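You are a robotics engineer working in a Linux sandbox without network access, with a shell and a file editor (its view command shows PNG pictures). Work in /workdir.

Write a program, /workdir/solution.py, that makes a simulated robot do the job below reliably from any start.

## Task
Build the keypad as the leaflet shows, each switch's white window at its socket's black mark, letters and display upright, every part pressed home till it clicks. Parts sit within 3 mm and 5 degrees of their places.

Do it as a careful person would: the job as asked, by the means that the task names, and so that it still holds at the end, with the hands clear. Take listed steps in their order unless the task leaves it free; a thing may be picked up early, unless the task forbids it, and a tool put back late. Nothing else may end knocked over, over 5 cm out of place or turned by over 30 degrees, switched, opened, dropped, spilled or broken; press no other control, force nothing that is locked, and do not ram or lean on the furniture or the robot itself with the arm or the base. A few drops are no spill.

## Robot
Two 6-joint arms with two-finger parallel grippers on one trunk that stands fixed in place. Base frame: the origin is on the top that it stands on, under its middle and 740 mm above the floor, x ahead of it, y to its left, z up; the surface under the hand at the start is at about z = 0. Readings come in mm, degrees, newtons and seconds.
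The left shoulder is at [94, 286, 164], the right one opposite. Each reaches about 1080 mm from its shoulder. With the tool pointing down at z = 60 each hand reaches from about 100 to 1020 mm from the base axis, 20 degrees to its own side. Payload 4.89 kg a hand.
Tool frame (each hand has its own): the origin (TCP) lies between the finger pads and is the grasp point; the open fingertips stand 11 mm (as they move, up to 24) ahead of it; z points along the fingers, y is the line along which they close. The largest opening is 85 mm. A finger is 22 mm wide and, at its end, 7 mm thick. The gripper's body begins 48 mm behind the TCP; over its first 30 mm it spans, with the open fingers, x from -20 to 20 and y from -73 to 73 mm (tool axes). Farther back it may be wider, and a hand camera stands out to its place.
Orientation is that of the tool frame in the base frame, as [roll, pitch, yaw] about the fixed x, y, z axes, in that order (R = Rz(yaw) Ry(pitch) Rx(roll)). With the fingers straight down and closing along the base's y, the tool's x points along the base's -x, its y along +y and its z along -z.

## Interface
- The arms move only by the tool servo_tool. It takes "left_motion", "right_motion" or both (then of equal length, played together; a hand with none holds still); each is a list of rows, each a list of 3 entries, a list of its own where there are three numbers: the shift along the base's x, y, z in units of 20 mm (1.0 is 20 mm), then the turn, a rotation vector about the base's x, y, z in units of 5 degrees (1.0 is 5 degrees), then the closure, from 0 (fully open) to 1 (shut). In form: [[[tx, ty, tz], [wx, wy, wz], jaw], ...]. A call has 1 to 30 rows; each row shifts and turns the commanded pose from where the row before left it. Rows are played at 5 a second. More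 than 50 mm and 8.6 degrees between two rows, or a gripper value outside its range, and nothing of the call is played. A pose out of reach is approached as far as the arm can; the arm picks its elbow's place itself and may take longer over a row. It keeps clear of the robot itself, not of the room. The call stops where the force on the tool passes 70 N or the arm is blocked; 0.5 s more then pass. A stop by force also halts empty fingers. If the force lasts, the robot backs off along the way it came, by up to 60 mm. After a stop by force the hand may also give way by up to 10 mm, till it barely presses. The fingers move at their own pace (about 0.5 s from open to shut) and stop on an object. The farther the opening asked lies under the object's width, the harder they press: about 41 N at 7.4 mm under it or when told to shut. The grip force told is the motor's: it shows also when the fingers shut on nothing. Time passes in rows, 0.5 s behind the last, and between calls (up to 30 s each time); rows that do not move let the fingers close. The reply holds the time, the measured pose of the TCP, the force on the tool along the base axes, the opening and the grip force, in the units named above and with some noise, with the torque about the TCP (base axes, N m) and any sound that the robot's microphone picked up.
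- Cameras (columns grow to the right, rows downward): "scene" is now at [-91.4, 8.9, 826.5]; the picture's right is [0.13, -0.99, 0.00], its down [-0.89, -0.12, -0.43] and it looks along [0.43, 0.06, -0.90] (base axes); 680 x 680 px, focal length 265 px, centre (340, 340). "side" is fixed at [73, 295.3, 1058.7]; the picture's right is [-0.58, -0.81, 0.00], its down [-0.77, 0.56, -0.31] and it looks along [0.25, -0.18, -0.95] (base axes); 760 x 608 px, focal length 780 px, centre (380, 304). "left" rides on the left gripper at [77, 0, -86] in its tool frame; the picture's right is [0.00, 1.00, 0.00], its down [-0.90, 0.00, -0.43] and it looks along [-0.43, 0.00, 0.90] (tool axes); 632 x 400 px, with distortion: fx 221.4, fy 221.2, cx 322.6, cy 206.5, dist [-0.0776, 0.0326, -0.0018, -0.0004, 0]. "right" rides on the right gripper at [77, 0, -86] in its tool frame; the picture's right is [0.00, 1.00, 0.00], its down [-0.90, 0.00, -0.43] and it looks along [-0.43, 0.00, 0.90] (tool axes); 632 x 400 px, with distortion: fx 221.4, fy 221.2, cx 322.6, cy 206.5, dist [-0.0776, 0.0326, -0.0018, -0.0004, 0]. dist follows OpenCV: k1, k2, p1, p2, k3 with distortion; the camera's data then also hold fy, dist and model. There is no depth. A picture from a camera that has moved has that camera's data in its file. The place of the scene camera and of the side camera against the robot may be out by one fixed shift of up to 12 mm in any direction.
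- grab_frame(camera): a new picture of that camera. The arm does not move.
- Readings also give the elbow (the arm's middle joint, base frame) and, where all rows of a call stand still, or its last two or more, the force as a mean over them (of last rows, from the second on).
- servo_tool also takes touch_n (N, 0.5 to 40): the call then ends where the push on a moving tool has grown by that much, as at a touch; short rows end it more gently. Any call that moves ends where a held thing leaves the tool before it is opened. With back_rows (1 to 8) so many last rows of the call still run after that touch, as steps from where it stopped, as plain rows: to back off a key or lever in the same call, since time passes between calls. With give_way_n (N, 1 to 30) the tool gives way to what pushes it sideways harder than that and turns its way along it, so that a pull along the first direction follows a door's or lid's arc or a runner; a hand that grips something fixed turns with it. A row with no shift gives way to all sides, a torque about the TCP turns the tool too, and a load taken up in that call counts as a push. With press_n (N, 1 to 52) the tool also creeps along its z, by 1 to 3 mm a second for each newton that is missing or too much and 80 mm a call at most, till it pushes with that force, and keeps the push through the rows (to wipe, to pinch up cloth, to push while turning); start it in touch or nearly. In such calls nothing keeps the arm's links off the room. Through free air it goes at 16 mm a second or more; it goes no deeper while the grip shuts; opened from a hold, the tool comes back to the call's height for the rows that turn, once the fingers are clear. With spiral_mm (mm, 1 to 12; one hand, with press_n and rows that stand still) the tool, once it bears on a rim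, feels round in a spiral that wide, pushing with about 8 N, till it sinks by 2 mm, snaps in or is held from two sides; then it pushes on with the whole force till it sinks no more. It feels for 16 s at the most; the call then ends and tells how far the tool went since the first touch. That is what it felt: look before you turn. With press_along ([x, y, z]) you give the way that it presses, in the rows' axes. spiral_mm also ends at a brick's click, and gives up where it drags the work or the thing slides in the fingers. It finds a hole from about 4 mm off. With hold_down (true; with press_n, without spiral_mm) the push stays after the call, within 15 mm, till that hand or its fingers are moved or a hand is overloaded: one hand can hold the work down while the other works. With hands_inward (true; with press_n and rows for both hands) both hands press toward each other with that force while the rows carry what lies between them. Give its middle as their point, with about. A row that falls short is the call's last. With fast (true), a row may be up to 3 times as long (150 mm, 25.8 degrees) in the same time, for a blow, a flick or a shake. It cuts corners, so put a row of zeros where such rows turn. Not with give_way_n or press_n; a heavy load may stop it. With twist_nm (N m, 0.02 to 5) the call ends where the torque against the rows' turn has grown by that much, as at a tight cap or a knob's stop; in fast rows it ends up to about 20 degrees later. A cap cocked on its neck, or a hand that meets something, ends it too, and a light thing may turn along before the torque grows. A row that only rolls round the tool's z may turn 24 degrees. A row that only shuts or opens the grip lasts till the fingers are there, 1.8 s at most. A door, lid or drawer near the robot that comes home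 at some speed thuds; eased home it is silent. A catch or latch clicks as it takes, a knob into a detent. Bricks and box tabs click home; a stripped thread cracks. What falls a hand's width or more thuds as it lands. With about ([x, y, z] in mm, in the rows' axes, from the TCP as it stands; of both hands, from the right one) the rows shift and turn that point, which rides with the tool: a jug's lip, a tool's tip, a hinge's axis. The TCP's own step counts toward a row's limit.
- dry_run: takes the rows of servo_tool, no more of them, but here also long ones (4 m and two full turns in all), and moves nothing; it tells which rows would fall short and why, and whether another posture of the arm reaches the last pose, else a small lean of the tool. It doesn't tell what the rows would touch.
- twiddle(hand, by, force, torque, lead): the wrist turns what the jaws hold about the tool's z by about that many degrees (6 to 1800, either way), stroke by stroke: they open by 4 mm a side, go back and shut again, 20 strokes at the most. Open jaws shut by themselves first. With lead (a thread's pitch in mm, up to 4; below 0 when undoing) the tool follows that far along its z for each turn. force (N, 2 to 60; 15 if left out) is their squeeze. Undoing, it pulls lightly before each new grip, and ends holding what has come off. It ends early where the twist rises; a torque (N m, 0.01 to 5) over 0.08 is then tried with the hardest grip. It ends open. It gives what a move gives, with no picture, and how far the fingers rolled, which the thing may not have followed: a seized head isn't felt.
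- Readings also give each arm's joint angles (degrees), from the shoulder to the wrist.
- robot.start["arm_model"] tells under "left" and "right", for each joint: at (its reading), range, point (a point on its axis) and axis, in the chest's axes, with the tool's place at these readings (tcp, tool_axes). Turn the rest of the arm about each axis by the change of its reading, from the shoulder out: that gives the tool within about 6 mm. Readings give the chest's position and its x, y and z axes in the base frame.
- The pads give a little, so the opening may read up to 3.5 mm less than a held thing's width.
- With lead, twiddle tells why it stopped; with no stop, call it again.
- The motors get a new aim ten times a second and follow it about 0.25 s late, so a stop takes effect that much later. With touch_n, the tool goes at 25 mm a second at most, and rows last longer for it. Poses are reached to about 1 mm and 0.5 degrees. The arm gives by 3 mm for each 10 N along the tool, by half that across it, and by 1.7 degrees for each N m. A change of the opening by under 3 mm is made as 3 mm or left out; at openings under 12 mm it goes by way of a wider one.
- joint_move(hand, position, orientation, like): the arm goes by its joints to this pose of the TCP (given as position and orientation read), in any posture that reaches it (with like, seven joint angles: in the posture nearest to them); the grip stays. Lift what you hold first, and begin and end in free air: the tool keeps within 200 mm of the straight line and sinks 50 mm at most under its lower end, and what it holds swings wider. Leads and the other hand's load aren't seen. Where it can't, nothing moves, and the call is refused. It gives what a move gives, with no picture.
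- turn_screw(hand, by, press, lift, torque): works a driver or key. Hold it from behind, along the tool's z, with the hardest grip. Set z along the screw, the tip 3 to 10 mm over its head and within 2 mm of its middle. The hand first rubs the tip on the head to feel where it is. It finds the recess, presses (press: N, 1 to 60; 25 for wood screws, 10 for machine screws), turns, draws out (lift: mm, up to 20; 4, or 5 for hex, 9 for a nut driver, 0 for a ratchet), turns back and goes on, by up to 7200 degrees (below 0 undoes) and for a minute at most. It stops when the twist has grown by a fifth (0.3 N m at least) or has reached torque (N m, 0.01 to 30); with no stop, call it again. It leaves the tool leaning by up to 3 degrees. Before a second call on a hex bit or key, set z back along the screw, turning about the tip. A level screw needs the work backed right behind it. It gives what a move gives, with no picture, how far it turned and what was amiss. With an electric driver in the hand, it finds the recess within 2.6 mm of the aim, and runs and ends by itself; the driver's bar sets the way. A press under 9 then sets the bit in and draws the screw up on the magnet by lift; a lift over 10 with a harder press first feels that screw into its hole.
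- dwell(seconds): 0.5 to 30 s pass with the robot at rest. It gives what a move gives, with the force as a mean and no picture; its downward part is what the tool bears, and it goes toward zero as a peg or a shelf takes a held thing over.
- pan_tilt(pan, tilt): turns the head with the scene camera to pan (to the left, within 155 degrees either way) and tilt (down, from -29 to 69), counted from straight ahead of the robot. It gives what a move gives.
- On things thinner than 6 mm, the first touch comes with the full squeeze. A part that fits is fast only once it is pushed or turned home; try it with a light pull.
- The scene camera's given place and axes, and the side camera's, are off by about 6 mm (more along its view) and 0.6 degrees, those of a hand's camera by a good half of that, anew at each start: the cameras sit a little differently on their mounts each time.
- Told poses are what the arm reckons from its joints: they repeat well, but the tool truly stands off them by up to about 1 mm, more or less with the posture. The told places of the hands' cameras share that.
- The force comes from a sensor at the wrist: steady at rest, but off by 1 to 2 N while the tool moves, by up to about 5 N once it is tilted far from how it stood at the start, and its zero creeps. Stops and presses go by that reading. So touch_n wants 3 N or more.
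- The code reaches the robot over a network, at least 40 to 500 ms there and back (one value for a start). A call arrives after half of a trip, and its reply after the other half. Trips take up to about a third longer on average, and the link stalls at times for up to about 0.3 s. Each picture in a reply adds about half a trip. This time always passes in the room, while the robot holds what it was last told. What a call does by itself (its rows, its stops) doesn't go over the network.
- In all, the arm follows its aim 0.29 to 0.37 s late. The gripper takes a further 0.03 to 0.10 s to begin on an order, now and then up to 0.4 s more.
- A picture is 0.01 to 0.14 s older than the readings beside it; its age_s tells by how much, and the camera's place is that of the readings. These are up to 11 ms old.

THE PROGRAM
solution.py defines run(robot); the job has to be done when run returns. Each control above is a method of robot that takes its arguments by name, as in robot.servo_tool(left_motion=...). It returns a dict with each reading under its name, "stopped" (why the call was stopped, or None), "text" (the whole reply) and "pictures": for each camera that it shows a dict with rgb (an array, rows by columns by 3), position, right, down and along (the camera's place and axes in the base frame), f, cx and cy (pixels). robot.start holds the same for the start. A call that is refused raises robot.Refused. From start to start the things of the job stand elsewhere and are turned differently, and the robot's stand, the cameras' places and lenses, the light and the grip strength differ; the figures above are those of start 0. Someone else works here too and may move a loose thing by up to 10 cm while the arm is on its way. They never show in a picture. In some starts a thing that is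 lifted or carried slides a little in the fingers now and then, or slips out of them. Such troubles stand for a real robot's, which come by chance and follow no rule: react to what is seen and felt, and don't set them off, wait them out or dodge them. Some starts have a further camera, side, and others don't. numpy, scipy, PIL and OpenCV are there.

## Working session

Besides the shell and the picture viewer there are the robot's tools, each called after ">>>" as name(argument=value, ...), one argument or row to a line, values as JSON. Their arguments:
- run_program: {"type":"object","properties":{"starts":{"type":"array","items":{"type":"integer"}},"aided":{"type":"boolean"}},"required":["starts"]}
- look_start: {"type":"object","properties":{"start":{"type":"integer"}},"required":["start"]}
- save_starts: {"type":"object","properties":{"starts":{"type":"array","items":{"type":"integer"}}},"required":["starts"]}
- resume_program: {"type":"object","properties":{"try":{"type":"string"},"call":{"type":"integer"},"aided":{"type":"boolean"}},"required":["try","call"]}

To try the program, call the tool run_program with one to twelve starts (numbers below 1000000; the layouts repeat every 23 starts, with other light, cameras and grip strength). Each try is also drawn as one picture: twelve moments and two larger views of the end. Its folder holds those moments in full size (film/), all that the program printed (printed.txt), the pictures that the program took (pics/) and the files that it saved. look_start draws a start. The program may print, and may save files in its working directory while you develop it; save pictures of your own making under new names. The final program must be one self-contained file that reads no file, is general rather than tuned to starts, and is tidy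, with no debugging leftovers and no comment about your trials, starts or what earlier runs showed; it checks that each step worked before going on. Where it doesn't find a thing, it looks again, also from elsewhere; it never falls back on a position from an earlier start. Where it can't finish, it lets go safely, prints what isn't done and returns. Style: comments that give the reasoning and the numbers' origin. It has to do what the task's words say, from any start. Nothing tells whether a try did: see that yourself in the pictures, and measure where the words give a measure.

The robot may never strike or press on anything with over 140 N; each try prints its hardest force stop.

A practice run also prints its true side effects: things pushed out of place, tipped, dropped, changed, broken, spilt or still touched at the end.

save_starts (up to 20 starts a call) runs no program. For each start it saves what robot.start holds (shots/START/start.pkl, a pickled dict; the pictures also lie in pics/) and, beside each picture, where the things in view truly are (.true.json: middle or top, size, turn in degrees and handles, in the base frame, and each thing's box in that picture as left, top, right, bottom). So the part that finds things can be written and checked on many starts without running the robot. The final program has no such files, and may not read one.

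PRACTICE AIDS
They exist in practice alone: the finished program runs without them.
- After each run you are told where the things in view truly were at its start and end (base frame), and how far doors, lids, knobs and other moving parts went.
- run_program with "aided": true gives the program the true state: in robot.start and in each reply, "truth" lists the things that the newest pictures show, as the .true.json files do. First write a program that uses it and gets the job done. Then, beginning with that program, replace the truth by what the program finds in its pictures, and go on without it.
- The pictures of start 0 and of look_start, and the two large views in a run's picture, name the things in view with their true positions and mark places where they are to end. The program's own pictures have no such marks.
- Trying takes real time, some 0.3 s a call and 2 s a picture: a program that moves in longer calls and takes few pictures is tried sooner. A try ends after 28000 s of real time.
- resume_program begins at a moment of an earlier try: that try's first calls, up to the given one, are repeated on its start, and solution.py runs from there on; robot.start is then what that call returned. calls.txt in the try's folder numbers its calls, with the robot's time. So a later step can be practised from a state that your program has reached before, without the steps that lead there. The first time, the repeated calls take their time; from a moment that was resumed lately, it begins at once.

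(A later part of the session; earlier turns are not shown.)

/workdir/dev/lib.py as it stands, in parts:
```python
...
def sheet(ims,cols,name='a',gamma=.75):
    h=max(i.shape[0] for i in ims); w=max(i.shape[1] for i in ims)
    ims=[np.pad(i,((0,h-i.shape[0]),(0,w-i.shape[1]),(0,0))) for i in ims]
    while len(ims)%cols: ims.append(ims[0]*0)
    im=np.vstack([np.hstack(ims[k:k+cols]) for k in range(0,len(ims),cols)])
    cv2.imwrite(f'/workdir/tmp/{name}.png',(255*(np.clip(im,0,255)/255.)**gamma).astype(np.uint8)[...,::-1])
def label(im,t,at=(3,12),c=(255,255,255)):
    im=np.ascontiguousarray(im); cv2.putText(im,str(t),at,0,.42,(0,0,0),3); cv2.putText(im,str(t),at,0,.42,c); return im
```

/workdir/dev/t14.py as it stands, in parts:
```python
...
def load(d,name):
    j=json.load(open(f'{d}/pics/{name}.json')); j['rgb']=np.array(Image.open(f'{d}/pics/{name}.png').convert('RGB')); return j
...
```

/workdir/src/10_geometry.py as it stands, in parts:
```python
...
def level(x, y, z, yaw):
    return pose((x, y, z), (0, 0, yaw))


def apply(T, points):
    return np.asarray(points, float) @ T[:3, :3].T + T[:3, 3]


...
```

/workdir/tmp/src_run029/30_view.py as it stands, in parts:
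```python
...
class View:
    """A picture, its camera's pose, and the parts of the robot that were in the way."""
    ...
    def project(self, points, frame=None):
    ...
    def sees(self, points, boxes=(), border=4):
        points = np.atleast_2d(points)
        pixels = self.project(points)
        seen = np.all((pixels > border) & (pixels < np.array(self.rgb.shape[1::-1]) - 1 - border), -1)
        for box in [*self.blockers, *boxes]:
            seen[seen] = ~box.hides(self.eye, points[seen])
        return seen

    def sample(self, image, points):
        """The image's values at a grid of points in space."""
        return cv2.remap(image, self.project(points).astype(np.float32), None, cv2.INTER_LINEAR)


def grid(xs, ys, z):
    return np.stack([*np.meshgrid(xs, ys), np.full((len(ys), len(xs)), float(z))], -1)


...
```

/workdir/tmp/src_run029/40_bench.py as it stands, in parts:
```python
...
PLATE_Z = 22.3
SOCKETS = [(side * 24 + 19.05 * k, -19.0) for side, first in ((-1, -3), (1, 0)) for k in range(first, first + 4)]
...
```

>>> run_program(
  starts=[182,183,185,186,187,188,189,190,191,192,193,194],
)

```text
start 182: the program ran to its end; ended at 2502 s after 1367 calls; force stops 0; side effects: none; picture: runs/030_start182/film.png
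truly, at the start (base frame, mm): keypad case middle [281.0, -117.0, 18.0], turned 2.0 degrees; key switch middle [384.0, 91.0, 15.0], turned -88.0 degrees; key switch middle [170.0, 44.0, 15.0], turned -59.0 degrees; key switch middle [434.0, 131.0, 9.0], turned 113.0 degrees; key switch middle [320.0, 72.0, 9.0], turned -155.0 degrees; key switch middle [280.0, 112.0, 9.0], turned 170.0 degrees; key switch middle [385.0, 56.0, 15.0], turned -88.0 degrees; key switch middle [158.0, 161.0, 9.0], turned 134.0 degrees; key switch middle [369.0, 261.0, 9.0], turned -178.0 degrees; score display middle [445.0, -492.0, 6.0], turned -112.0 degrees; tall keycap middle [229.0, -595.0, 6.0], turned 151.0 degrees; tall keycap middle [271.0, -320.0, 6.0], turned -163.0 degrees; tall keycap middle [441.0, -420.0, 6.0], turned -139.0 degrees; tall keycap middle [353.0, -362.0, 6.0], turned 177.0 degrees; tall keycap middle [369.0, -251.0, 6.0], turned -74.0 degrees; tall keycap middle [389.0, -25.0, 6.0], turned 78.0 degrees
truly, at the end (base frame, mm): keypad case middle [280.0, -117.0, 18.0], turned 2.0 degrees; key switch middle [200.0, -139.0, 23.0], turned 2.0 degrees; key switch middle [219.0, -138.0, 23.0], turned 2.0 degrees; key switch middle [238.0, -138.0, 23.0], turned 2.0 degrees; key switch middle [257.0, -137.0, 23.0], turned 2.0 degrees; key switch middle [305.0, -136.0, 23.0], turned 2.0 degrees; key switch middle [324.0, -135.0, 23.0], turned 2.0 degrees; key switch middle [343.0, -135.0, 23.0], turned 2.0 degrees; key switch middle [362.0, -134.0, 23.0], turned 2.0 degrees; score display middle [279.0, -94.0, 28.0], turned 2.0 degrees; tall keycap middle [200.0, -139.0, 34.0], turned 2.0 degrees; tall keycap middle [219.0, -138.0, 34.0], turned 2.0 degrees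; tall keycap middle [238.0, -138.0, 34.0], turned 2.0 degrees; tall keycap middle [257.0, -137.0, 34.0], turned 2.0 degrees; tall keycap middle [305.0, -136.0, 34.0], turned 2.0 degrees; tall keycap middle [324.0, -135.0, 34.0], turned 2.0 degrees
the blue switch: the left arm did not get there (stopped in row 16 (left hand): the held thing left the tool; the commanded pose is now the measured one)
the blue switch: the left arm did not get there (stopped in row 10 (left hand): the held thing left the tool; the commanded pose is now the measured one)
the blue switch: the fingers have no room round it
the blue switch: the fingers have no room round it
the blue switch: the left arm did not get there (stopped in row 4 (left hand): the held thing left the tool; the commanded pose is now the measured one)
The keypad is built; every part clicked home.

start 183: the program ran to its end; ended at 1837 s after 1120 calls; force stops 0; side effects: none; picture: runs/030_start183/film.png
truly, at the start (base frame, mm): keypad case middle [354.0, -30.0, 18.0], turned -90.0 degrees; key switch middle [257.0, 84.0, 9.0], turned -131.0 degrees; key switch middle [226.0, 255.0, 9.0], turned 2.0 degrees; key switch middle [354.0, 218.0, 9.0], turned -163.0 degrees; key switch middle [298.0, 167.0, 15.0], turned -90.0 degrees; key switch middle [129.0, 300.0, 9.0], turned 163.0 degrees; key switch middle [433.0, 139.0, 15.0], turned -78.0 degrees; key switch middle [219.0, 118.0, 9.0], turned -63.0 degrees; key switch middle [193.0, 232.0, 9.0], turned 27.0 degrees; score display middle [252.0, -173.0, 6.0], turned 95.0 degrees; tall keycap middle [483.0, -212.0, 6.0], turned -36.0 degrees; tall keycap middle [96.0, -313.0, 6.0], turned 77.0 degrees; tall keycap middle [481.0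, -68.0, 6.0], turned -54.0 degrees; tall keycap middle [154.0, -298.0, 6.0], turned -76.0 degrees; tall keycap middle [356.0, -400.0, 6.0], turned -178.0 degrees; tall keycap middle [433.0, -462.0, 6.0], turned -64.0 degrees
truly, at the end (base frame, mm): keypad case middle [353.0, -30.0, 18.0], turned -90.0 degrees; key switch middle [334.0, 51.0, 23.0], turned -90.0 degrees; key switch middle [334.0, 32.0, 23.0], turned -90.0 degrees; key switch middle [334.0, 13.0, 23.0], turned -90.0 degrees; key switch middle [334.0, -6.0, 23.0], turned -90.0 degrees; key switch middle [335.0, -54.0, 23.0], turned -90.0 degrees; key switch middle [335.0, -73.0, 23.0], turned -90.0 degrees; key switch middle [335.0, -92.0, 23.0], turned -90.0 degrees; key switch middle [335.0, -111.0, 23.0], turned -90.0 degrees; score display middle [377.0, -30.0, 28.0], turned -90.0 degrees; tall keycap middle [334.0, 51.0, 34.0], turned -90.0 degrees; tall keycap middle [334.0, 32.0, 34.0], turned -90.0 degrees; tall keycap middle [334.0, 13.0, 34.0], turned -90.0 degrees; tall keycap middle [334.0, -6.0, 34.0], turned -90.0 degrees; tall keycap middle [335.0, -54.0, 34.0], turned -90.0 degrees; tall keycap middle [335.0, -73.0, 34.0], turned -90.0 degrees
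the purple switch: it slipped out of the fingers
the right knob: it is no longer where it was
The keypad is built; every part clicked home.

start 185: the program ran to its end; ended at 2072 s after 1250 calls; force stops 1, the hardest at 70 N; side effects: none; picture: runs/030_start185/film.png
truly, at the start (base frame, mm): keypad case middle [345.0, 14.0, 18.0], turned 93.0 degrees; key switch middle [348.0, 219.0, 9.0], turned 39.0 degrees; key switch middle [178.0, 390.0, 9.0], turned 155.0 degrees; key switch middle [433.0, 413.0, 9.0], turned -160.0 degrees; key switch middle [268.0, 207.0, 9.0], turned -49.0 degrees; key switch middle [199.0, 300.0, 9.0], turned 103.0 degrees; key switch middle [415.0, 219.0, 9.0], turned 149.0 degrees; key switch middle [196.0, 227.0, 9.0], turned 102.0 degrees; key switch middle [366.0, 410.0, 8.0], turned -66.0 degrees; score display middle [440.0, -9.0, 6.0], turned 70.0 degrees; tall keycap middle [309.0, -285.0, 6.0], turned -165.0 degrees; tall keycap middle [287.0, -229.0, 6.0], turned -147.0 degrees; tall keycap middle [359.0, -264.0, 6.0], turned 67.0 degrees; tall keycap middle [258.0, -6.0, 6.0], turned 111.0 degrees; tall keycap middle [466.0, -103.0, 6.0], turned 91.0 degrees; tall keycap middle [400.0, -370.0, 6.0], turned 6.0 degrees
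truly, at the end (base frame, mm): keypad case middle [345.0, 14.0, 18.0], turned 93.0 degrees; key switch middle [368.0, -66.0, 23.0], turned 93.0 degrees; key switch middle [367.0, -47.0, 23.0], turned 93.0 degrees; key switch middle [366.0, -28.0, 23.0], turned 93.0 degrees; key switch middle [365.0, -9.0, 23.0], turned 93.0 degrees; key switch middle [363.0, 39.0, 23.0], turned 93.0 degrees; key switch middle [362.0, 58.0, 23.0], turned 93.0 degrees; key switch middle [361.0, 77.0, 23.0], turned 93.0 degrees; key switch middle [360.0, 96.0, 23.0], turned 93.0 degrees; score display middle [321.0, 13.0, 28.0], turned 93.0 degrees; tall keycap middle [368.0, -66.0, 34.0], turned 93.0 degrees; tall keycap middle [367.0, -47.0, 34.0], turned 93.0 degrees; tall keycap middle [366.0, -28.0, 34.0], turned 93.0 degrees; tall keycap middle [365.0, -9.0, 34.0], turned 93.0 degrees; tall keycap middle [363.0, 39.0, 34.0], turned 93.0 degrees; tall keycap middle [362.0, 58.0, 34.0], turned 93.0 degrees
the yellow switch: it is no longer where it was
the yellow switch: the fingers have no room round it
the yellow switch: the fingers have no room round it
the yellow switch: the fingers have no room round it
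the yellow switch: the fingers have no room round it
The keypad is built; every part clicked home.

start 186: the program ran to its end; ended at 1862 s after 1086 calls; force stops 0; side effects: none; picture: runs/030_start186/film.png
truly, at the start (base frame, mm): keypad case middle [338.0, 50.0, 18.0], turned -90.0 degrees; key switch middle [461.0, 183.0, 9.0], turned -66.0 degrees; key switch middle [390.0, 420.0, 8.0], turned 139.0 degrees; key switch middle [206.0, 82.0, 9.0], turned 131.0 degrees; key switch middle [472.0, 229.0, 9.0], turned -126.0 degrees; key switch middle [377.0, 203.0, 9.0], turned -135.0 degrees; score display middle [455.0, -256.0, 6.0], turned 133.0 degrees; tall keycap middle [471.0, -55.0, 6.0], turned 16.0 degrees; tall keycap middle [437.0, -177.0, 6.0], turned -47.0 degrees; tall keycap middle [474.0, 4.0, 6.0], turned 4.0 degrees; tall keycap middle [399.0, -299.0, 6.0], turned 147.0 degrees; tall keycap middle [209.0, -409.0, 6.0], turned -68.0 degrees; tall keycap middle [345.0, -385.0, 6.0], turned 146.0 degrees; tall keycap middle [237.0, -50.0, 6.0], turned -152.0 degrees; tall keycap middle [186.0, -252.0, 6.0], turned 25.0 degrees; volume knob middle [252.0, 151.0, 8.0], turned 47.0 degrees
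truly, at the end (base frame, mm): keypad case middle [369.0, -42.0, 18.0], turned -92.0 degrees; key switch middle [354.0, 40.0, 23.0], turned -93.0 degrees; key switch middle [353.0, 21.0, 23.0], turned -92.0 degrees; key switch middle [352.0, 2.0, 23.0], turned -92.0 degrees; key switch middle [351.0, -17.0, 23.0], turned -92.0 degrees; key switch middle [349.0, -65.0, 23.0], turned -93.0 degrees; key switch middle [348.0, -84.0, 23.0], turned -92.0 degrees; key switch middle [347.0, -103.0, 23.0], turned -92.0 degrees; key switch middle [347.0, -122.0, 23.0], turned -93.0 degrees; score display middle [393.0, -43.0, 28.0], turned -93.0 degrees; tall keycap middle [354.0, 40.0, 34.0], turned -93.0 degrees; tall keycap middle [353.0, 21.0, 34.0], turned -93.0 degrees; tall keycap middle [352.0, 2.0, 34.0], turned -93.0 degrees; tall keycap middle [351.0, -17.0, 34.0], turned -93.0 degrees; tall keycap middle [349.0, -65.0, 34.0], turned -93.0 degrees; tall keycap middle [348.0, -84.0, 34.0], turned -92.0 degrees
looking round: the left camera had too few views of the case
The keypad is built; every part clicked home.

start 187: the program ran to its end; ended at 1533 s after 943 calls; force stops 0; side effects: none; picture: runs/030_start187/film.png
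truly, at the start (base frame, mm): keypad case middle [213.0, 3.0, 18.0], turned 179.0 degrees; key switch middle [295.0, 117.0, 9.0], turned 62.0 degrees; key switch middle [196.0, 197.0, 9.0], turned -153.0 degrees; key switch middle [331.0, 330.0, 15.0], turned -89.0 degrees; key switch middle [193.0, 247.0, 9.0], turned 118.0 degrees; key switch middle [171.0, 387.0, 9.0], turned -156.0 degrees; key switch middle [378.0, 170.0, 9.0], turned -59.0 degrees; key switch middle [179.0, 117.0, 9.0], turned -110.0 degrees; key switch middle [332.0, 295.0, 15.0], turned -89.0 degrees; score display middle [353.0, -256.0, 6.0], turned -158.0 degrees; tall keycap middle [386.0, -138.0, 6.0], turned -118.0 degrees; tall keycap middle [283.0, -288.0, 6.0], turned -35.0 degrees; tall keycap middle [248.0, -391.0, 6.0], turned 160.0 degrees; tall keycap middle [324.0, -435.0, 6.0], turned -25.0 degrees; tall keycap middle [251.0, -96.0, 6.0], turned 27.0 degrees; tall keycap middle [125.0, -74.0, 6.0], turned 3.0 degrees
truly, at the end (base frame, mm): keypad case middle [213.0, 3.0, 18.0], turned 179.0 degrees; key switch middle [294.0, 20.0, 23.0], turned 179.0 degrees; key switch middle [275.0, 21.0, 23.0], turned 179.0 degrees; key switch middle [256.0, 21.0, 23.0], turned 179.0 degrees; key switch middle [237.0, 22.0, 23.0], turned 179.0 degrees; key switch middle [189.0, 23.0, 23.0], turned 179.0 degrees; key switch middle [170.0, 23.0, 23.0], turned 179.0 degrees; key switch middle [151.0, 23.0, 23.0], turned 178.0 degrees; key switch middle [132.0, 24.0, 23.0], turned 179.0 degrees; score display middle [212.0, -21.0, 28.0], turned 179.0 degrees; tall keycap middle [294.0, 20.0, 34.0], turned 179.0 degrees; tall keycap middle [275.0, 21.0, 34.0], turned 179.0 degrees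; tall keycap middle [256.0, 21.0, 34.0], turned 179.0 degrees; tall keycap middle [237.0, 22.0, 34.0], turned 179.0 degrees; tall keycap middle [189.0, 23.0, 34.0], turned 179.0 degrees; tall keycap middle [170.0, 23.0, 34.0], turned 179.0 degrees
The keypad is built; every part clicked home.

start 188: the program ran to its end; ended at 2232 s after 1217 calls; force stops 0; side effects: none; picture: runs/030_start188/film.png
truly, at the start (base frame, mm): keypad case middle [284.0, 169.0, 18.0], turned 10.0 degrees; key switch middle [377.0, 333.0, 9.0], turned -167.0 degrees; key switch middle [248.0, 388.0, 15.0], turned -90.0 degrees; key switch middle [289.0, 478.0, 9.0], turned 142.0 degrees; key switch middle [396.0, 264.0, 9.0], turned -6.0 degrees; key switch middle [201.0, 328.0, 9.0], turned 63.0 degrees; key switch middle [393.0, 369.0, 9.0], turned -142.0 degrees; key switch middle [184.0, 365.0, 9.0], turned -173.0 degrees; key switch middle [409.0, 431.0, 9.0], turned 48.0 degrees; score display middle [236.0, -216.0, 6.0], turned -6.0 degrees; tall keycap middle [390.0, -267.0, 6.0], turned 21.0 degrees; tall keycap middle [213.0, 12.0, 6.0], turned 175.0 degrees; tall keycap middle [79.0, 28.0, 6.0], turned 132.0 degrees; tall keycap middle [265.0, 34.0, 6.0], turned -68.0 degrees; tall keycap middle [427.0, -102.0, 6.0], turned 63.0 degrees; tall keycap middle [242.0, -58.0, 6.0], turned 79.0 degrees
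truly, at the end (base frame, mm): keypad case middle [197.0, 166.0, 18.0], turned 11.0 degrees; key switch middle [121.0, 132.0, 23.0], turned 11.0 degrees; key switch middle [140.0, 136.0, 23.0], turned 11.0 degrees; key switch middle [158.0, 139.0, 23.0], turned 10.0 degrees; key switch middle [177.0, 143.0, 23.0], turned 11.0 degrees; key switch middle [224.0, 151.0, 23.0], turned 10.0 degrees; key switch middle [243.0, 155.0, 23.0], turned 10.0 degrees; key switch middle [262.0, 158.0, 23.0], turned 10.0 degrees; key switch middle [280.0, 162.0, 23.0], turned 11.0 degrees; score display middle [193.0, 189.0, 28.0], turned 10.0 degrees; tall keycap middle [121.0, 132.0, 34.0], turned 10.0 degrees; tall keycap middle [140.0, 136.0, 34.0], turned 10.0 degrees; tall keycap middle [158.0, 139.0, 34.0], turned 10.0 degrees; tall keycap middle [177.0, 143.0, 34.0], turned 11.0 degrees; tall keycap middle [224.0, 151.0, 34.0], turned 10.0 degrees; tall keycap middle [243.0, 155.0, 34.0], turned 10.0 degrees
looking round: the left camera had too few views of the case
the pink cap: it is no longer where it was
The keypad is built; every part clicked home.

start 189: the program ran to its end; ended at 1713 s after 1061 calls; force stops 0; side effects: none; picture: runs/030_start189/film.png
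truly, at the start (base frame, mm): keypad case middle [219.0, 14.0, 18.0], turned 23.0 degrees; key switch middle [402.0, 270.0, 15.0], turned -62.0 degrees; key switch middle [101.0, 167.0, 9.0], turned -14.0 degrees; key switch middle [368.0, 408.0, 9.0], turned 80.0 degrees; key switch middle [179.0, 136.0, 9.0], turned -144.0 degrees; key switch middle [204.0, 248.0, 9.0], turned -90.0 degrees; key switch middle [443.0, 167.0, 9.0], turned 54.0 degrees; key switch middle [359.0, 168.0, 9.0], turned -53.0 degrees; key switch middle [386.0, 301.0, 15.0], turned -62.0 degrees; score display middle [369.0, -140.0, 6.0], turned 63.0 degrees; tall keycap middle [564.0, -266.0, 6.0], turned -147.0 degrees; tall keycap middle [404.0, -71.0, 6.0], turned 113.0 degrees; tall keycap middle [446.0, 14.0, 6.0], turned -164.0 degrees; tall keycap middle [314.0, -182.0, 6.0], turned 70.0 degrees; tall keycap middle [364.0, -441.0, 6.0], turned 149.0 degrees; tall keycap middle [321.0, -106.0, 6.0], turned -142.0 degrees
truly, at the end (base frame, mm): keypad case middle [220.0, 13.0, 18.0], turned 22.0 degrees; key switch middle [153.0, -35.0, 23.0], turned 22.0 degrees; key switch middle [170.0, -28.0, 23.0], turned 22.0 degrees; key switch middle [188.0, -21.0, 23.0], turned 22.0 degrees; key switch middle [205.0, -14.0, 23.0], turned 22.0 degrees; key switch middle [250.0, 4.0, 23.0], turned 22.0 degrees; key switch middle [268.0, 12.0, 23.0], turned 22.0 degrees; key switch middle [285.0, 19.0, 23.0], turned 22.0 degrees; key switch middle [303.0, 26.0, 23.0], turned 22.0 degrees; score display middle [211.0, 35.0, 28.0], turned 22.0 degrees; tall keycap middle [153.0, -35.0, 34.0], turned 22.0 degrees; tall keycap middle [170.0, -28.0, 34.0], turned 22.0 degrees; tall keycap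 middle [188.0, -21.0, 34.0], turned 22.0 degrees; tall keycap middle [205.0, -14.0, 34.0], turned 22.0 degrees; tall keycap middle [250.0, 4.0, 34.0], turned 22.0 degrees; tall keycap middle [268.0, 12.0, 34.0], turned 22.0 degrees
the blue switch: the left arm did not get there (stopped in row 8 (left hand): the held thing left the tool; the commanded pose is now the measured one)
the teal switch: it slipped out of the fingers
The keypad is built; every part clicked home.

start 190: the program ran to its end; ended at 2383 s after 1348 calls; force stops 0; side effects: none; picture: runs/030_start190/film.png
truly, at the start (base frame, mm): keypad case middle [338.0, 53.0, 18.0], turned -82.0 degrees; key switch middle [422.0, 211.0, 9.0], turned -155.0 degrees; key switch middle [239.0, 325.0, 15.0], turned -101.0 degrees; key switch middle [352.0, 462.0, 9.0], turned -118.0 degrees; key switch middle [226.0, 195.0, 9.0], turned -101.0 degrees; key switch middle [454.0, 279.0, 9.0], turned -123.0 degrees; key switch middle [433.0, 114.0, 9.0], turned 14.0 degrees; key switch middle [310.0, 231.0, 9.0], turned 156.0 degrees; key switch middle [463.0, 338.0, 9.0], turned 48.0 degrees; score display middle [466.0, 13.0, 6.0], turned 22.0 degrees; tall keycap middle [476.0, -359.0, 6.0], turned -157.0 degrees; tall keycap middle [375.0, -355.0, 6.0], turned 150.0 degrees; tall keycap middle [221.0, 129.0, 6.0], turned 134.0 degrees; tall keycap middle [410.0, -130.0, 6.0], turned -82.0 degrees; tall keycap middle [394.0, -184.0, 6.0], turned -45.0 degrees; tall keycap middle [168.0, -216.0, 6.0], turned -17.0 degrees
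truly, at the end (base frame, mm): keypad case middle [338.0, 53.0, 18.0], turned -82.0 degrees; key switch middle [308.0, 131.0, 23.0], turned -82.0 degrees; key switch middle [311.0, 112.0, 23.0], turned -82.0 degrees; key switch middle [313.0, 93.0, 23.0], turned -82.0 degrees; key switch middle [316.0, 74.0, 23.0], turned -83.0 degrees; key switch middle [322.0, 26.0, 23.0], turned -82.0 degrees; key switch middle [325.0, 8.0, 23.0], turned -82.0 degrees; key switch middle [327.0, -11.0, 23.0], turned -82.0 degrees; key switch middle [330.0, -30.0, 23.0], turned -82.0 degrees; score display middle [361.0, 56.0, 28.0], turned -82.0 degrees; tall keycap middle [308.0, 131.0, 34.0], turned -82.0 degrees; tall keycap middle [311.0, 112.0, 34.0], turned -82.0 degrees; tall keycap middle [313.0, 93.0, 34.0], turned -82.0 degrees; tall keycap middle [316.0, 74.0, 34.0], turned -82.0 degrees; tall keycap middle [322.0, 26.0, 34.0], turned -82.0 degrees; tall keycap middle [325.0, 8.0, 34.0], turned -82.0 degrees
the red switch: the left arm did not get there (stopped in row 5 (left hand): the held thing left the tool; the commanded pose is now the measured one)
the orange switch: the left arm did not get there (stopped in row 4 (left hand): the held thing left the tool; the commanded pose is now the measured one)
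the orange switch: the right arm did not get there (stopped in row 12 (right hand): the held thing left the tool; the commanded pose is now the measured one)
the pink switch: the left arm did not get there (stopped in row 13 (left hand): the held thing left the tool; the commanded pose is now the measured one)
the pink switch: the left arm did not get there (stopped in row 6 (left hand): the held thing left the tool; the commanded pose is now the measured one)
The keypad is built; every part clicked home.

start 191: the program ran to its end; ended at 1687 s after 1036 calls; force stops 0; side effects: none; picture: runs/030_start191/film.png
truly, at the start (base frame, mm): keypad case middle [227.0, 90.0, 18.0], turned -11.0 degrees; key switch middle [423.0, 208.0, 9.0], turned 127.0 degrees; key switch middle [164.0, 305.0, 9.0], turned -10.0 degrees; key switch middle [473.0, 422.0, 9.0], turned -162.0 degrees; key switch middle [198.0, 236.0, 9.0], turned 8.0 degrees; key switch middle [108.0, 289.0, 9.0], turned 103.0 degrees; key switch middle [345.0, 190.0, 9.0], turned 84.0 degrees; key switch middle [294.0, 283.0, 15.0], turned -88.0 degrees; key switch middle [462.0, 309.0, 9.0], turned -32.0 degrees; score display middle [586.0, -152.0, 6.0], turned -52.0 degrees; tall keycap middle [357.0, -93.0, 6.0], turned -33.0 degrees; tall keycap middle [371.0, -240.0, 6.0], turned -135.0 degrees; tall keycap middle [488.0, -200.0, 6.0], turned 60.0 degrees; tall keycap middle [129.0, -107.0, 6.0], turned -36.0 degrees; tall keycap middle [287.0, -129.0, 6.0], turned 107.0 degrees; tall keycap middle [496.0, 138.0, 6.0], turned -174.0 degrees
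truly, at the end (base frame, mm): keypad case middle [227.0, 90.0, 18.0], turned -12.0 degrees; key switch middle [144.0, 88.0, 23.0], turned -12.0 degrees; key switch middle [162.0, 84.0, 23.0], turned -12.0 degrees; key switch middle [181.0, 80.0, 23.0], turned -12.0 degrees; key switch middle [200.0, 77.0, 23.0], turned -12.0 degrees; key switch middle [247.0, 67.0, 23.0], turned -12.0 degrees; key switch middle [265.0, 63.0, 23.0], turned -12.0 degrees; key switch middle [284.0, 59.0, 23.0], turned -11.0 degrees; key switch middle [303.0, 55.0, 23.0], turned -12.0 degrees; score display middle [232.0, 114.0, 28.0], turned -11.0 degrees; tall keycap middle [144.0, 88.0, 34.0], turned -11.0 degrees; tall keycap middle [162.0, 84.0, 34.0], turned -12.0 degrees; tall keycap middle [181.0, 80.0, 34.0], turned -12.0 degrees; tall keycap middle [200.0, 77.0, 34.0], turned -11.0 degrees; tall keycap middle [247.0, 67.0, 34.0], turned -12.0 degrees; tall keycap middle [265.0, 63.0, 34.0], turned -12.0 degrees
The keypad is built; every part clicked home.

start 192: the program ran to its end; ended at 1624 s after 996 calls; force stops 0; side effects: none; picture: runs/030_start192/film.png
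truly, at the start (base frame, mm): keypad case middle [327.0, 15.0, 18.0], turned -87.0 degrees; key switch middle [248.0, 171.0, 9.0], turned -109.0 degrees; key switch middle [302.0, 409.0, 9.0], turned -53.0 degrees; key switch middle [386.0, 383.0, 9.0], turned -136.0 degrees; key switch middle [240.0, 214.0, 9.0], turned -67.0 degrees; key switch middle [224.0, 375.0, 9.0], turned 178.0 degrees; key switch middle [199.0, 61.0, 9.0], turned -23.0 degrees; key switch middle [349.0, 270.0, 9.0], turned 174.0 degrees; key switch middle [439.0, 292.0, 15.0], turned -118.0 degrees; score display middle [467.0, -365.0, 6.0], turned 30.0 degrees; tall keycap middle [232.0, -173.0, 6.0], turned -84.0 degrees; tall keycap middle [402.0, -141.0, 6.0], turned 121.0 degrees; tall keycap middle [469.0, 30.0, 6.0], turned 34.0 degrees; tall keycap middle [434.0, -32.0, 6.0], turned -126.0 degrees; tall keycap middle [163.0, -243.0, 6.0], turned -136.0 degrees; tall keycap middle [392.0, -428.0, 6.0], turned -132.0 degrees
truly, at the end (base frame, mm): keypad case middle [327.0, 15.0, 18.0], turned -87.0 degrees; key switch middle [303.0, 95.0, 23.0], turned -87.0 degrees; key switch middle [304.0, 76.0, 23.0], turned -87.0 degrees; key switch middle [306.0, 57.0, 23.0], turned -86.0 degrees; key switch middle [307.0, 38.0, 23.0], turned -87.0 degrees; key switch middle [310.0, -10.0, 23.0], turned -86.0 degrees; key switch middle [311.0, -29.0, 23.0], turned -86.0 degrees; key switch middle [312.0, -48.0, 23.0], turned -87.0 degrees; key switch middle [313.0, -67.0, 23.0], turned -86.0 degrees; score display middle [351.0, 17.0, 28.0], turned -87.0 degrees; tall keycap middle [303.0, 95.0, 34.0], turned -87.0 degrees; tall keycap middle [304.0, 76.0, 34.0], turned -87.0 degrees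; tall keycap middle [306.0, 57.0, 34.0], turned -86.0 degrees; tall keycap middle [307.0, 38.0, 34.0], turned -87.0 degrees; tall keycap middle [310.0, -10.0, 34.0], turned -86.0 degrees; tall keycap middle [311.0, -29.0, 34.0], turned -87.0 degrees
The keypad is built; every part clicked home.

start 193: the program ran to its end; ended at 2601 s after 1336 calls; force stops 0; side effects: none; picture: runs/030_start193/film.png
truly, at the start (base frame, mm): keypad case middle [297.0, 94.0, 18.0], turned -58.0 degrees; key switch middle [502.0, 288.0, 9.0], turned -124.0 degrees; key switch middle [206.0, 335.0, 15.0], turned -77.0 degrees; key switch middle [440.0, 392.0, 9.0], turned 136.0 degrees; key switch middle [222.0, 267.0, 15.0], turned -77.0 degrees; key switch middle [275.0, 454.0, 9.0], turned 91.0 degrees; key switch middle [388.0, 252.0, 9.0], turned 132.0 degrees; key switch middle [154.0, 336.0, 8.0], turned 163.0 degrees; key switch middle [435.0, 480.0, 9.0], turned -38.0 degrees; score display middle [566.0, -244.0, 6.0], turned -43.0 degrees; tall keycap middle [368.0, -311.0, 6.0], turned 66.0 degrees; tall keycap middle [448.0, 14.0, 6.0], turned -122.0 degrees; tall keycap middle [163.0, -219.0, 6.0], turned 130.0 degrees; tall keycap middle [252.0, -83.0, 6.0], turned 161.0 degrees; tall keycap middle [404.0, -121.0, 6.0], turned -130.0 degrees; tall keycap middle [216.0, -236.0, 6.0], turned -86.0 degrees
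truly, at the end (base frame, mm): keypad case middle [297.0, 95.0, 18.0], turned -58.0 degrees; key switch middle [238.0, 153.0, 23.0], turned -58.0 degrees; key switch middle [248.0, 137.0, 23.0], turned -58.0 degrees; key switch middle [258.0, 121.0, 23.0], turned -58.0 degrees; key switch middle [268.0, 105.0, 23.0], turned -58.0 degrees; key switch middle [294.0, 64.0, 23.0], turned -58.0 degrees; key switch middle [304.0, 48.0, 23.0], turned -58.0 degrees; key switch middle [314.0, 32.0, 23.0], turned -58.0 degrees; key switch middle [324.0, 16.0, 23.0], turned -58.0 degrees; score display middle [317.0, 107.0, 28.0], turned -58.0 degrees; tall keycap middle [238.0, 153.0, 34.0], turned -58.0 degrees; tall keycap middle [248.0, 137.0, 34.0], turned -58.0 degrees; tall keycap middle [258.0, 121.0, 34.0], turned -58.0 degrees; tall keycap middle [268.0, 105.0, 34.0], turned -58.0 degrees; tall keycap middle [294.0, 64.0, 34.0], turned -58.0 degrees; tall keycap middle [304.0, 48.0, 34.0], turned -58.0 degrees
the green switch: it slipped out of the fingers
the green switch: the fingers have no room round it
the green switch: the left arm did not get there (stopped in row 19 (left hand): the held thing left the tool; the commanded pose is now the measured one)
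the orange switch: the left arm did not get there (stopped in row 22 (left hand): the held thing left the tool; the commanded pose is now the measured one)
The keypad is built; every part clicked home.

start 194: the program ran to its end; ended at 2541 s after 1357 calls; force stops 0; side effects: none; picture: runs/030_start194/film.png
truly, at the start (base frame, mm): keypad case middle [141.0, 21.0, 18.0], turned 93.0 degrees; key switch middle [311.0, 125.0, 9.0], turned -13.0 degrees; key switch middle [228.0, 280.0, 15.0], turned -107.0 degrees; key switch middle [358.0, 348.0, 8.0], turned -154.0 degrees; key switch middle [334.0, 34.0, 9.0], turned -59.0 degrees; key switch middle [239.0, 314.0, 15.0], turned -107.0 degrees; key switch middle [495.0, 212.0, 9.0], turned 115.0 degrees; key switch middle [218.0, 247.0, 15.0], turned -107.0 degrees; key switch middle [392.0, 286.0, 9.0], turned 17.0 degrees; score display middle [511.0, -366.0, 6.0], turned 114.0 degrees; tall keycap middle [387.0, -196.0, 6.0], turned -56.0 degrees; tall keycap middle [336.0, -237.0, 6.0], turned 161.0 degrees; tall keycap middle [531.0, -298.0, 6.0], turned 15.0 degrees; tall keycap middle [447.0, 33.0, 6.0], turned 39.0 degrees; tall keycap middle [370.0, -139.0, 6.0], turned -85.0 degrees; tall keycap middle [424.0, -128.0, 6.0], turned -139.0 degrees
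truly, at the end (base frame, mm): keypad case middle [140.0, 21.0, 18.0], turned 93.0 degrees; key switch middle [164.0, -59.0, 23.0], turned 93.0 degrees; key switch middle [163.0, -40.0, 23.0], turned 93.0 degrees; key switch middle [162.0, -21.0, 23.0], turned 93.0 degrees; key switch middle [161.0, -1.0, 23.0], turned 93.0 degrees; key switch middle [158.0, 46.0, 23.0], turned 93.0 degrees; key switch middle [157.0, 65.0, 23.0], turned 93.0 degrees; key switch middle [156.0, 84.0, 23.0], turned 93.0 degrees; key switch middle [155.0, 104.0, 23.0], turned 93.0 degrees; score display middle [116.0, 20.0, 28.0], turned 93.0 degrees; tall keycap middle [164.0, -59.0, 34.0], turned 93.0 degrees; tall keycap middle [163.0, -40.0, 34.0], turned 93.0 degrees; tall keycap middle [162.0, -21.0, 34.0], turned 93.0 degrees; tall keycap middle [161.0, -1.0, 34.0], turned 93.0 degrees; tall keycap middle [158.0, 46.0, 34.0], turned 93.0 degrees; tall keycap middle [157.0, 65.0, 34.0], turned 93.0 degrees
the yellow switch: the right arm did not get there (stopped in row 16 (right hand): the held thing left the tool; the commanded pose is now the measured one)
the yellow switch: the fingers did not close on it squarely
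the yellow switch: the fingers did not close on it squarely
The keypad is built; every part clicked home.
```

```bash
cd /workdir; cp solution.py tmp/solution_final_030.py; ls runs/030_start182 runs/030_start182/film; ls runs/030_start182/pics | tail -5; cat dev/t14.py | head -30; cat dev/lib.py
```

```text
runs/030_start182:
calls.txt
film
film.png
pics
printed.txt
solution.py

runs/030_start182/film:
00_0s.png
01_47s.png
02_109s.png
03_229s.png
04_371s.png
05_579s.png
06_797s.png
07_991s.png
08_1224s.png
09_1675s.png
10_2062s.png
11_2502s.png
973_right.png
983_right.json
983_right.png
998_right.json
998_right.png
from lib import *
import json,os
from PIL import Image
def load(d,name):
    j=json.load(open(f'{d}/pics/{name}.json')); j['rgb']=np.array(Image.open(f'{d}/pics/{name}.png').convert('RGB')); return j
if __name__=='__main__':
    ims=[]
    for run in ('178','170'):
        d=f'/workdir/runs/026_start{run}'
        names=sorted([f[:-4] for f in os.listdir(d+'/pics') if f.endswith('left.png') and not f.startswith('000')],key=lambda s:int(s.split('_')[0]))[:7]
        for n in names:
            v=View(load(d,n)); print(run,n,v.eye.round(),v.frame[:3,2].round(2),round(yaw_of(v.frame)))
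            ims.append(label(cv2.resize(v.rgb,None,fx=.5,fy=.5,interpolation=cv2.INTER_AREA),n))
        ims.append(ims[-1]*0)
    sheet(ims,4)
"""exec the src modules into one namespace (dev lines kept)"""
import glob,sys,types
S=types.ModuleType('S'); sys.modules['S']=S
for f in sorted(glob.glob('/workdir/src/*.py')): exec(compile(open(f).read(),f,'exec'),S.__dict__)
globals().update({k:v for k,v in S.__dict__.items() if not k.startswith('__')})
np.set_printoptions(precision=2,suppress=True,linewidth=170)
import pickle
S.say=say=lambda *a: None
def _box(d):
    b=Box.__new__(Box); b.__dict__.update(d); return b
class Run:
    def __init__(s,name):
        s.dir=sorted(glob.glob(f'/workdir/runs/{name}') or glob.glob(f'/workdir/runs/{name}*'))[-1]; s.d=pickle.load(open(s.dir+'/views.pkl','rb')); s.n=len(s.d['views'])
    def __getitem__(s,i):
        d=dict(s.d['views'][i]); v=View.__new__(View); v.__dict__.update(d); v.rgb=cv2.imdecode(d['rgb'],1); v.blockers=[_box(b) for b in d['blockers']]; v.index=i; v.screens=[]
        if v.hand and 'mount' in s.d: v.frame=v.told@s.d['mount'][v.hand]
        return v
def room_of(r,v):
    room=Room(); room.case=v.case; room.bench=r.d['bench']; room.leaflet=r.d['leaflet']
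    if isinstance(v.fitted,int): room.fitted=STEPS[:v.fitted]
    else: room.fitted=STEPS[:len(v.fitted)+sum(h[2]>17.5 and a in SOCKETS and h[0]>8.5 for a,h in v.fitted.items())]
    return room
def sheet(ims,cols,name='a',gamma=.75):
    h=max(i.shape[0] for i in ims); w=max(i.shape[1] for i in ims)
    ims=[np.pad(i,((0,h-i.shape[0]),(0,w-i.shape[1]),(0,0))) for i in ims]
    while len(ims)%cols: ims.append(ims[0]*0)
    im=np.vstack([np.hstack(ims[k:k+cols]) for k in range(0,len(ims),cols)])
    cv2.imwrite(f'/workdir/tmp/{name}.png',(255*(np.clip(im,0,255)/255.)**gamma).astype(np.uint8)[...,::-1])
def label(im,t,at=(3,12),c=(255,255,255)):
    im=np.ascontiguousarray(im); cv2.putText(im,str(t),at,0,.42,(0,0,0),3); cv2.putText(im,str(t),at,0,.42,c); return im
```

View /workdir/runs/030_start185/film.png

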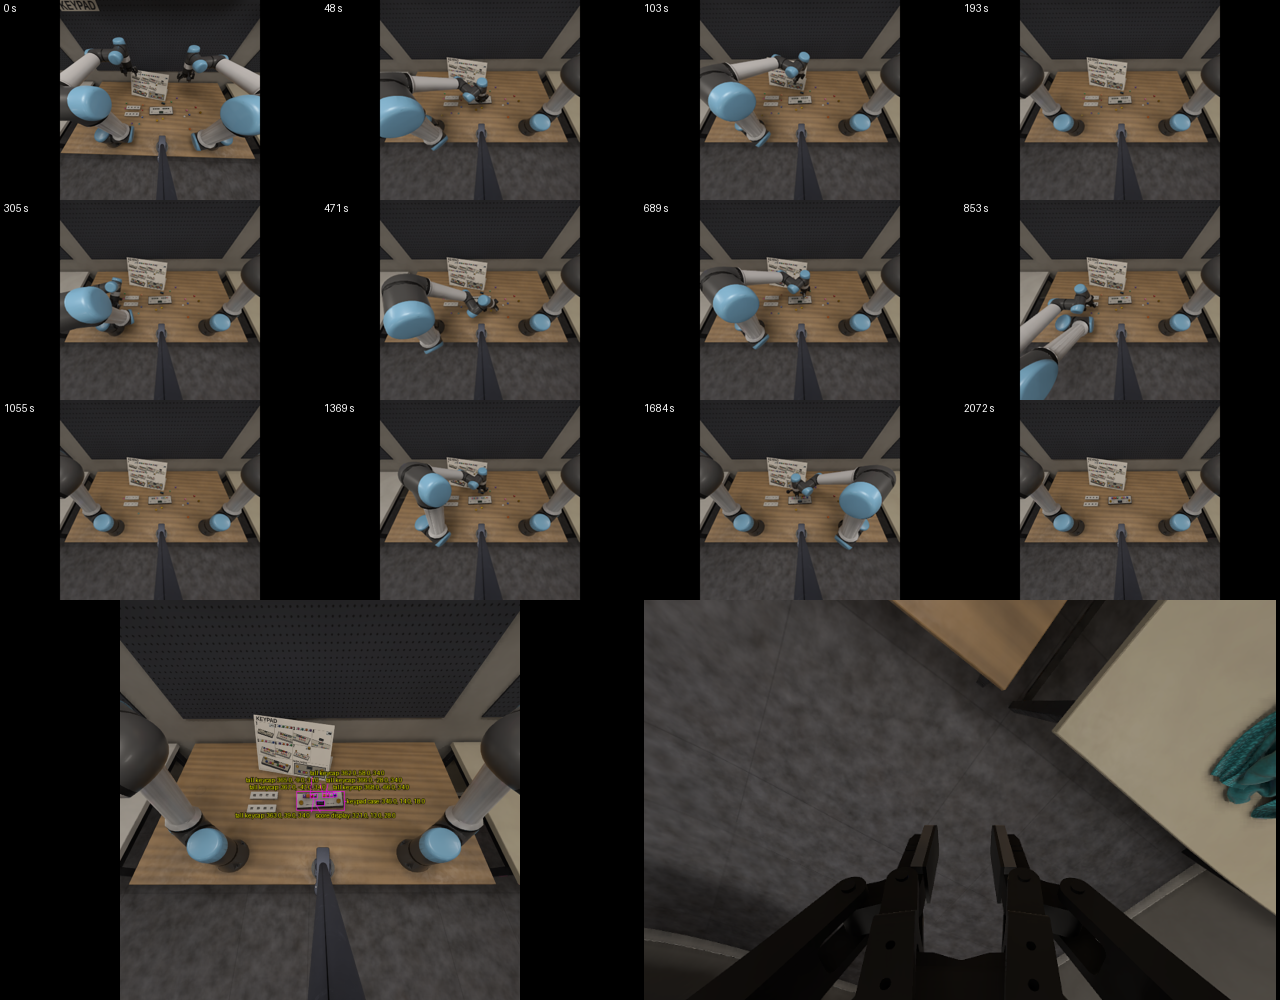

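```bash
cd /workdir/dev; cat > t21.py <<'EOF'
from t14 import *
CASE={182:(280,-117,2),183:(353,-30,-90),185:(345,14,93),186:(369,-42,-92.5),187:(213,3,179),188:(197,166,10.5),189:(220,13,22),190:(338,53,-82),191:(227,90,-11.6),192:(327,15,-86.6),193:(297,95,-58),194:(140,21,93)}
def show(prefix,CASE,name,keys):
    ims=[]
    for s in keys:
        x,y,yaw=CASE[s]; d=f'/workdir/runs/{prefix}_start{s}'; case=level(x,y,PLATE_Z,yaw)
        names=sorted([f[:-4] for f in os.listdir(d+'/pics') if f.endswith('.png') and ('left' in f or 'right' in f)],key=lambda s:int(s.split('_')[0]))
        G=apply(case,grid(np.arange(-130,130,.4),np.arange(50,-45,-.4),17))
        # the last picture, and of the last ten the one that sees the row of keys from nearest above
        vs=[View(load(d,n)) for n in names[-10:]]
        keys_=apply(case,[(*a,18) for a in SOCKETS])
        def score(v):
            e=apply(inv(case),v.eye); px=v.project(keys_)
            return v.sees(keys_).sum()*100-norm(e[:2]-[0,-19])-.3*e[2]
        k=max(range(len(vs)),key=lambda k:score(vs[k]))
        for v,n in ((vs[-1],names[-1]),(vs[k],names[-10:][k])):
            im=v.sample(v.rgb,G).astype(float); im=np.clip(im*235/np.percentile(im,97),0,255).astype(np.uint8)
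            ims.append(label(im,f'{s} {n}'))
    sheet(ims,2,name,.85)
if __name__=='__main__':
    K=list(CASE); show('030',CASE,'a',K[:6]); show('030',CASE,'b',K[6:])
EOF
python t21.py; ls -la ../tmp/a.png ../tmp/b.png
```

```text
-rw-r--r-- 1 agent agent 2289910 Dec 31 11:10 ../tmp/a.png
-rw-r--r-- 1 agent agent 2296183 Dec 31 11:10 ../tmp/b.png
```

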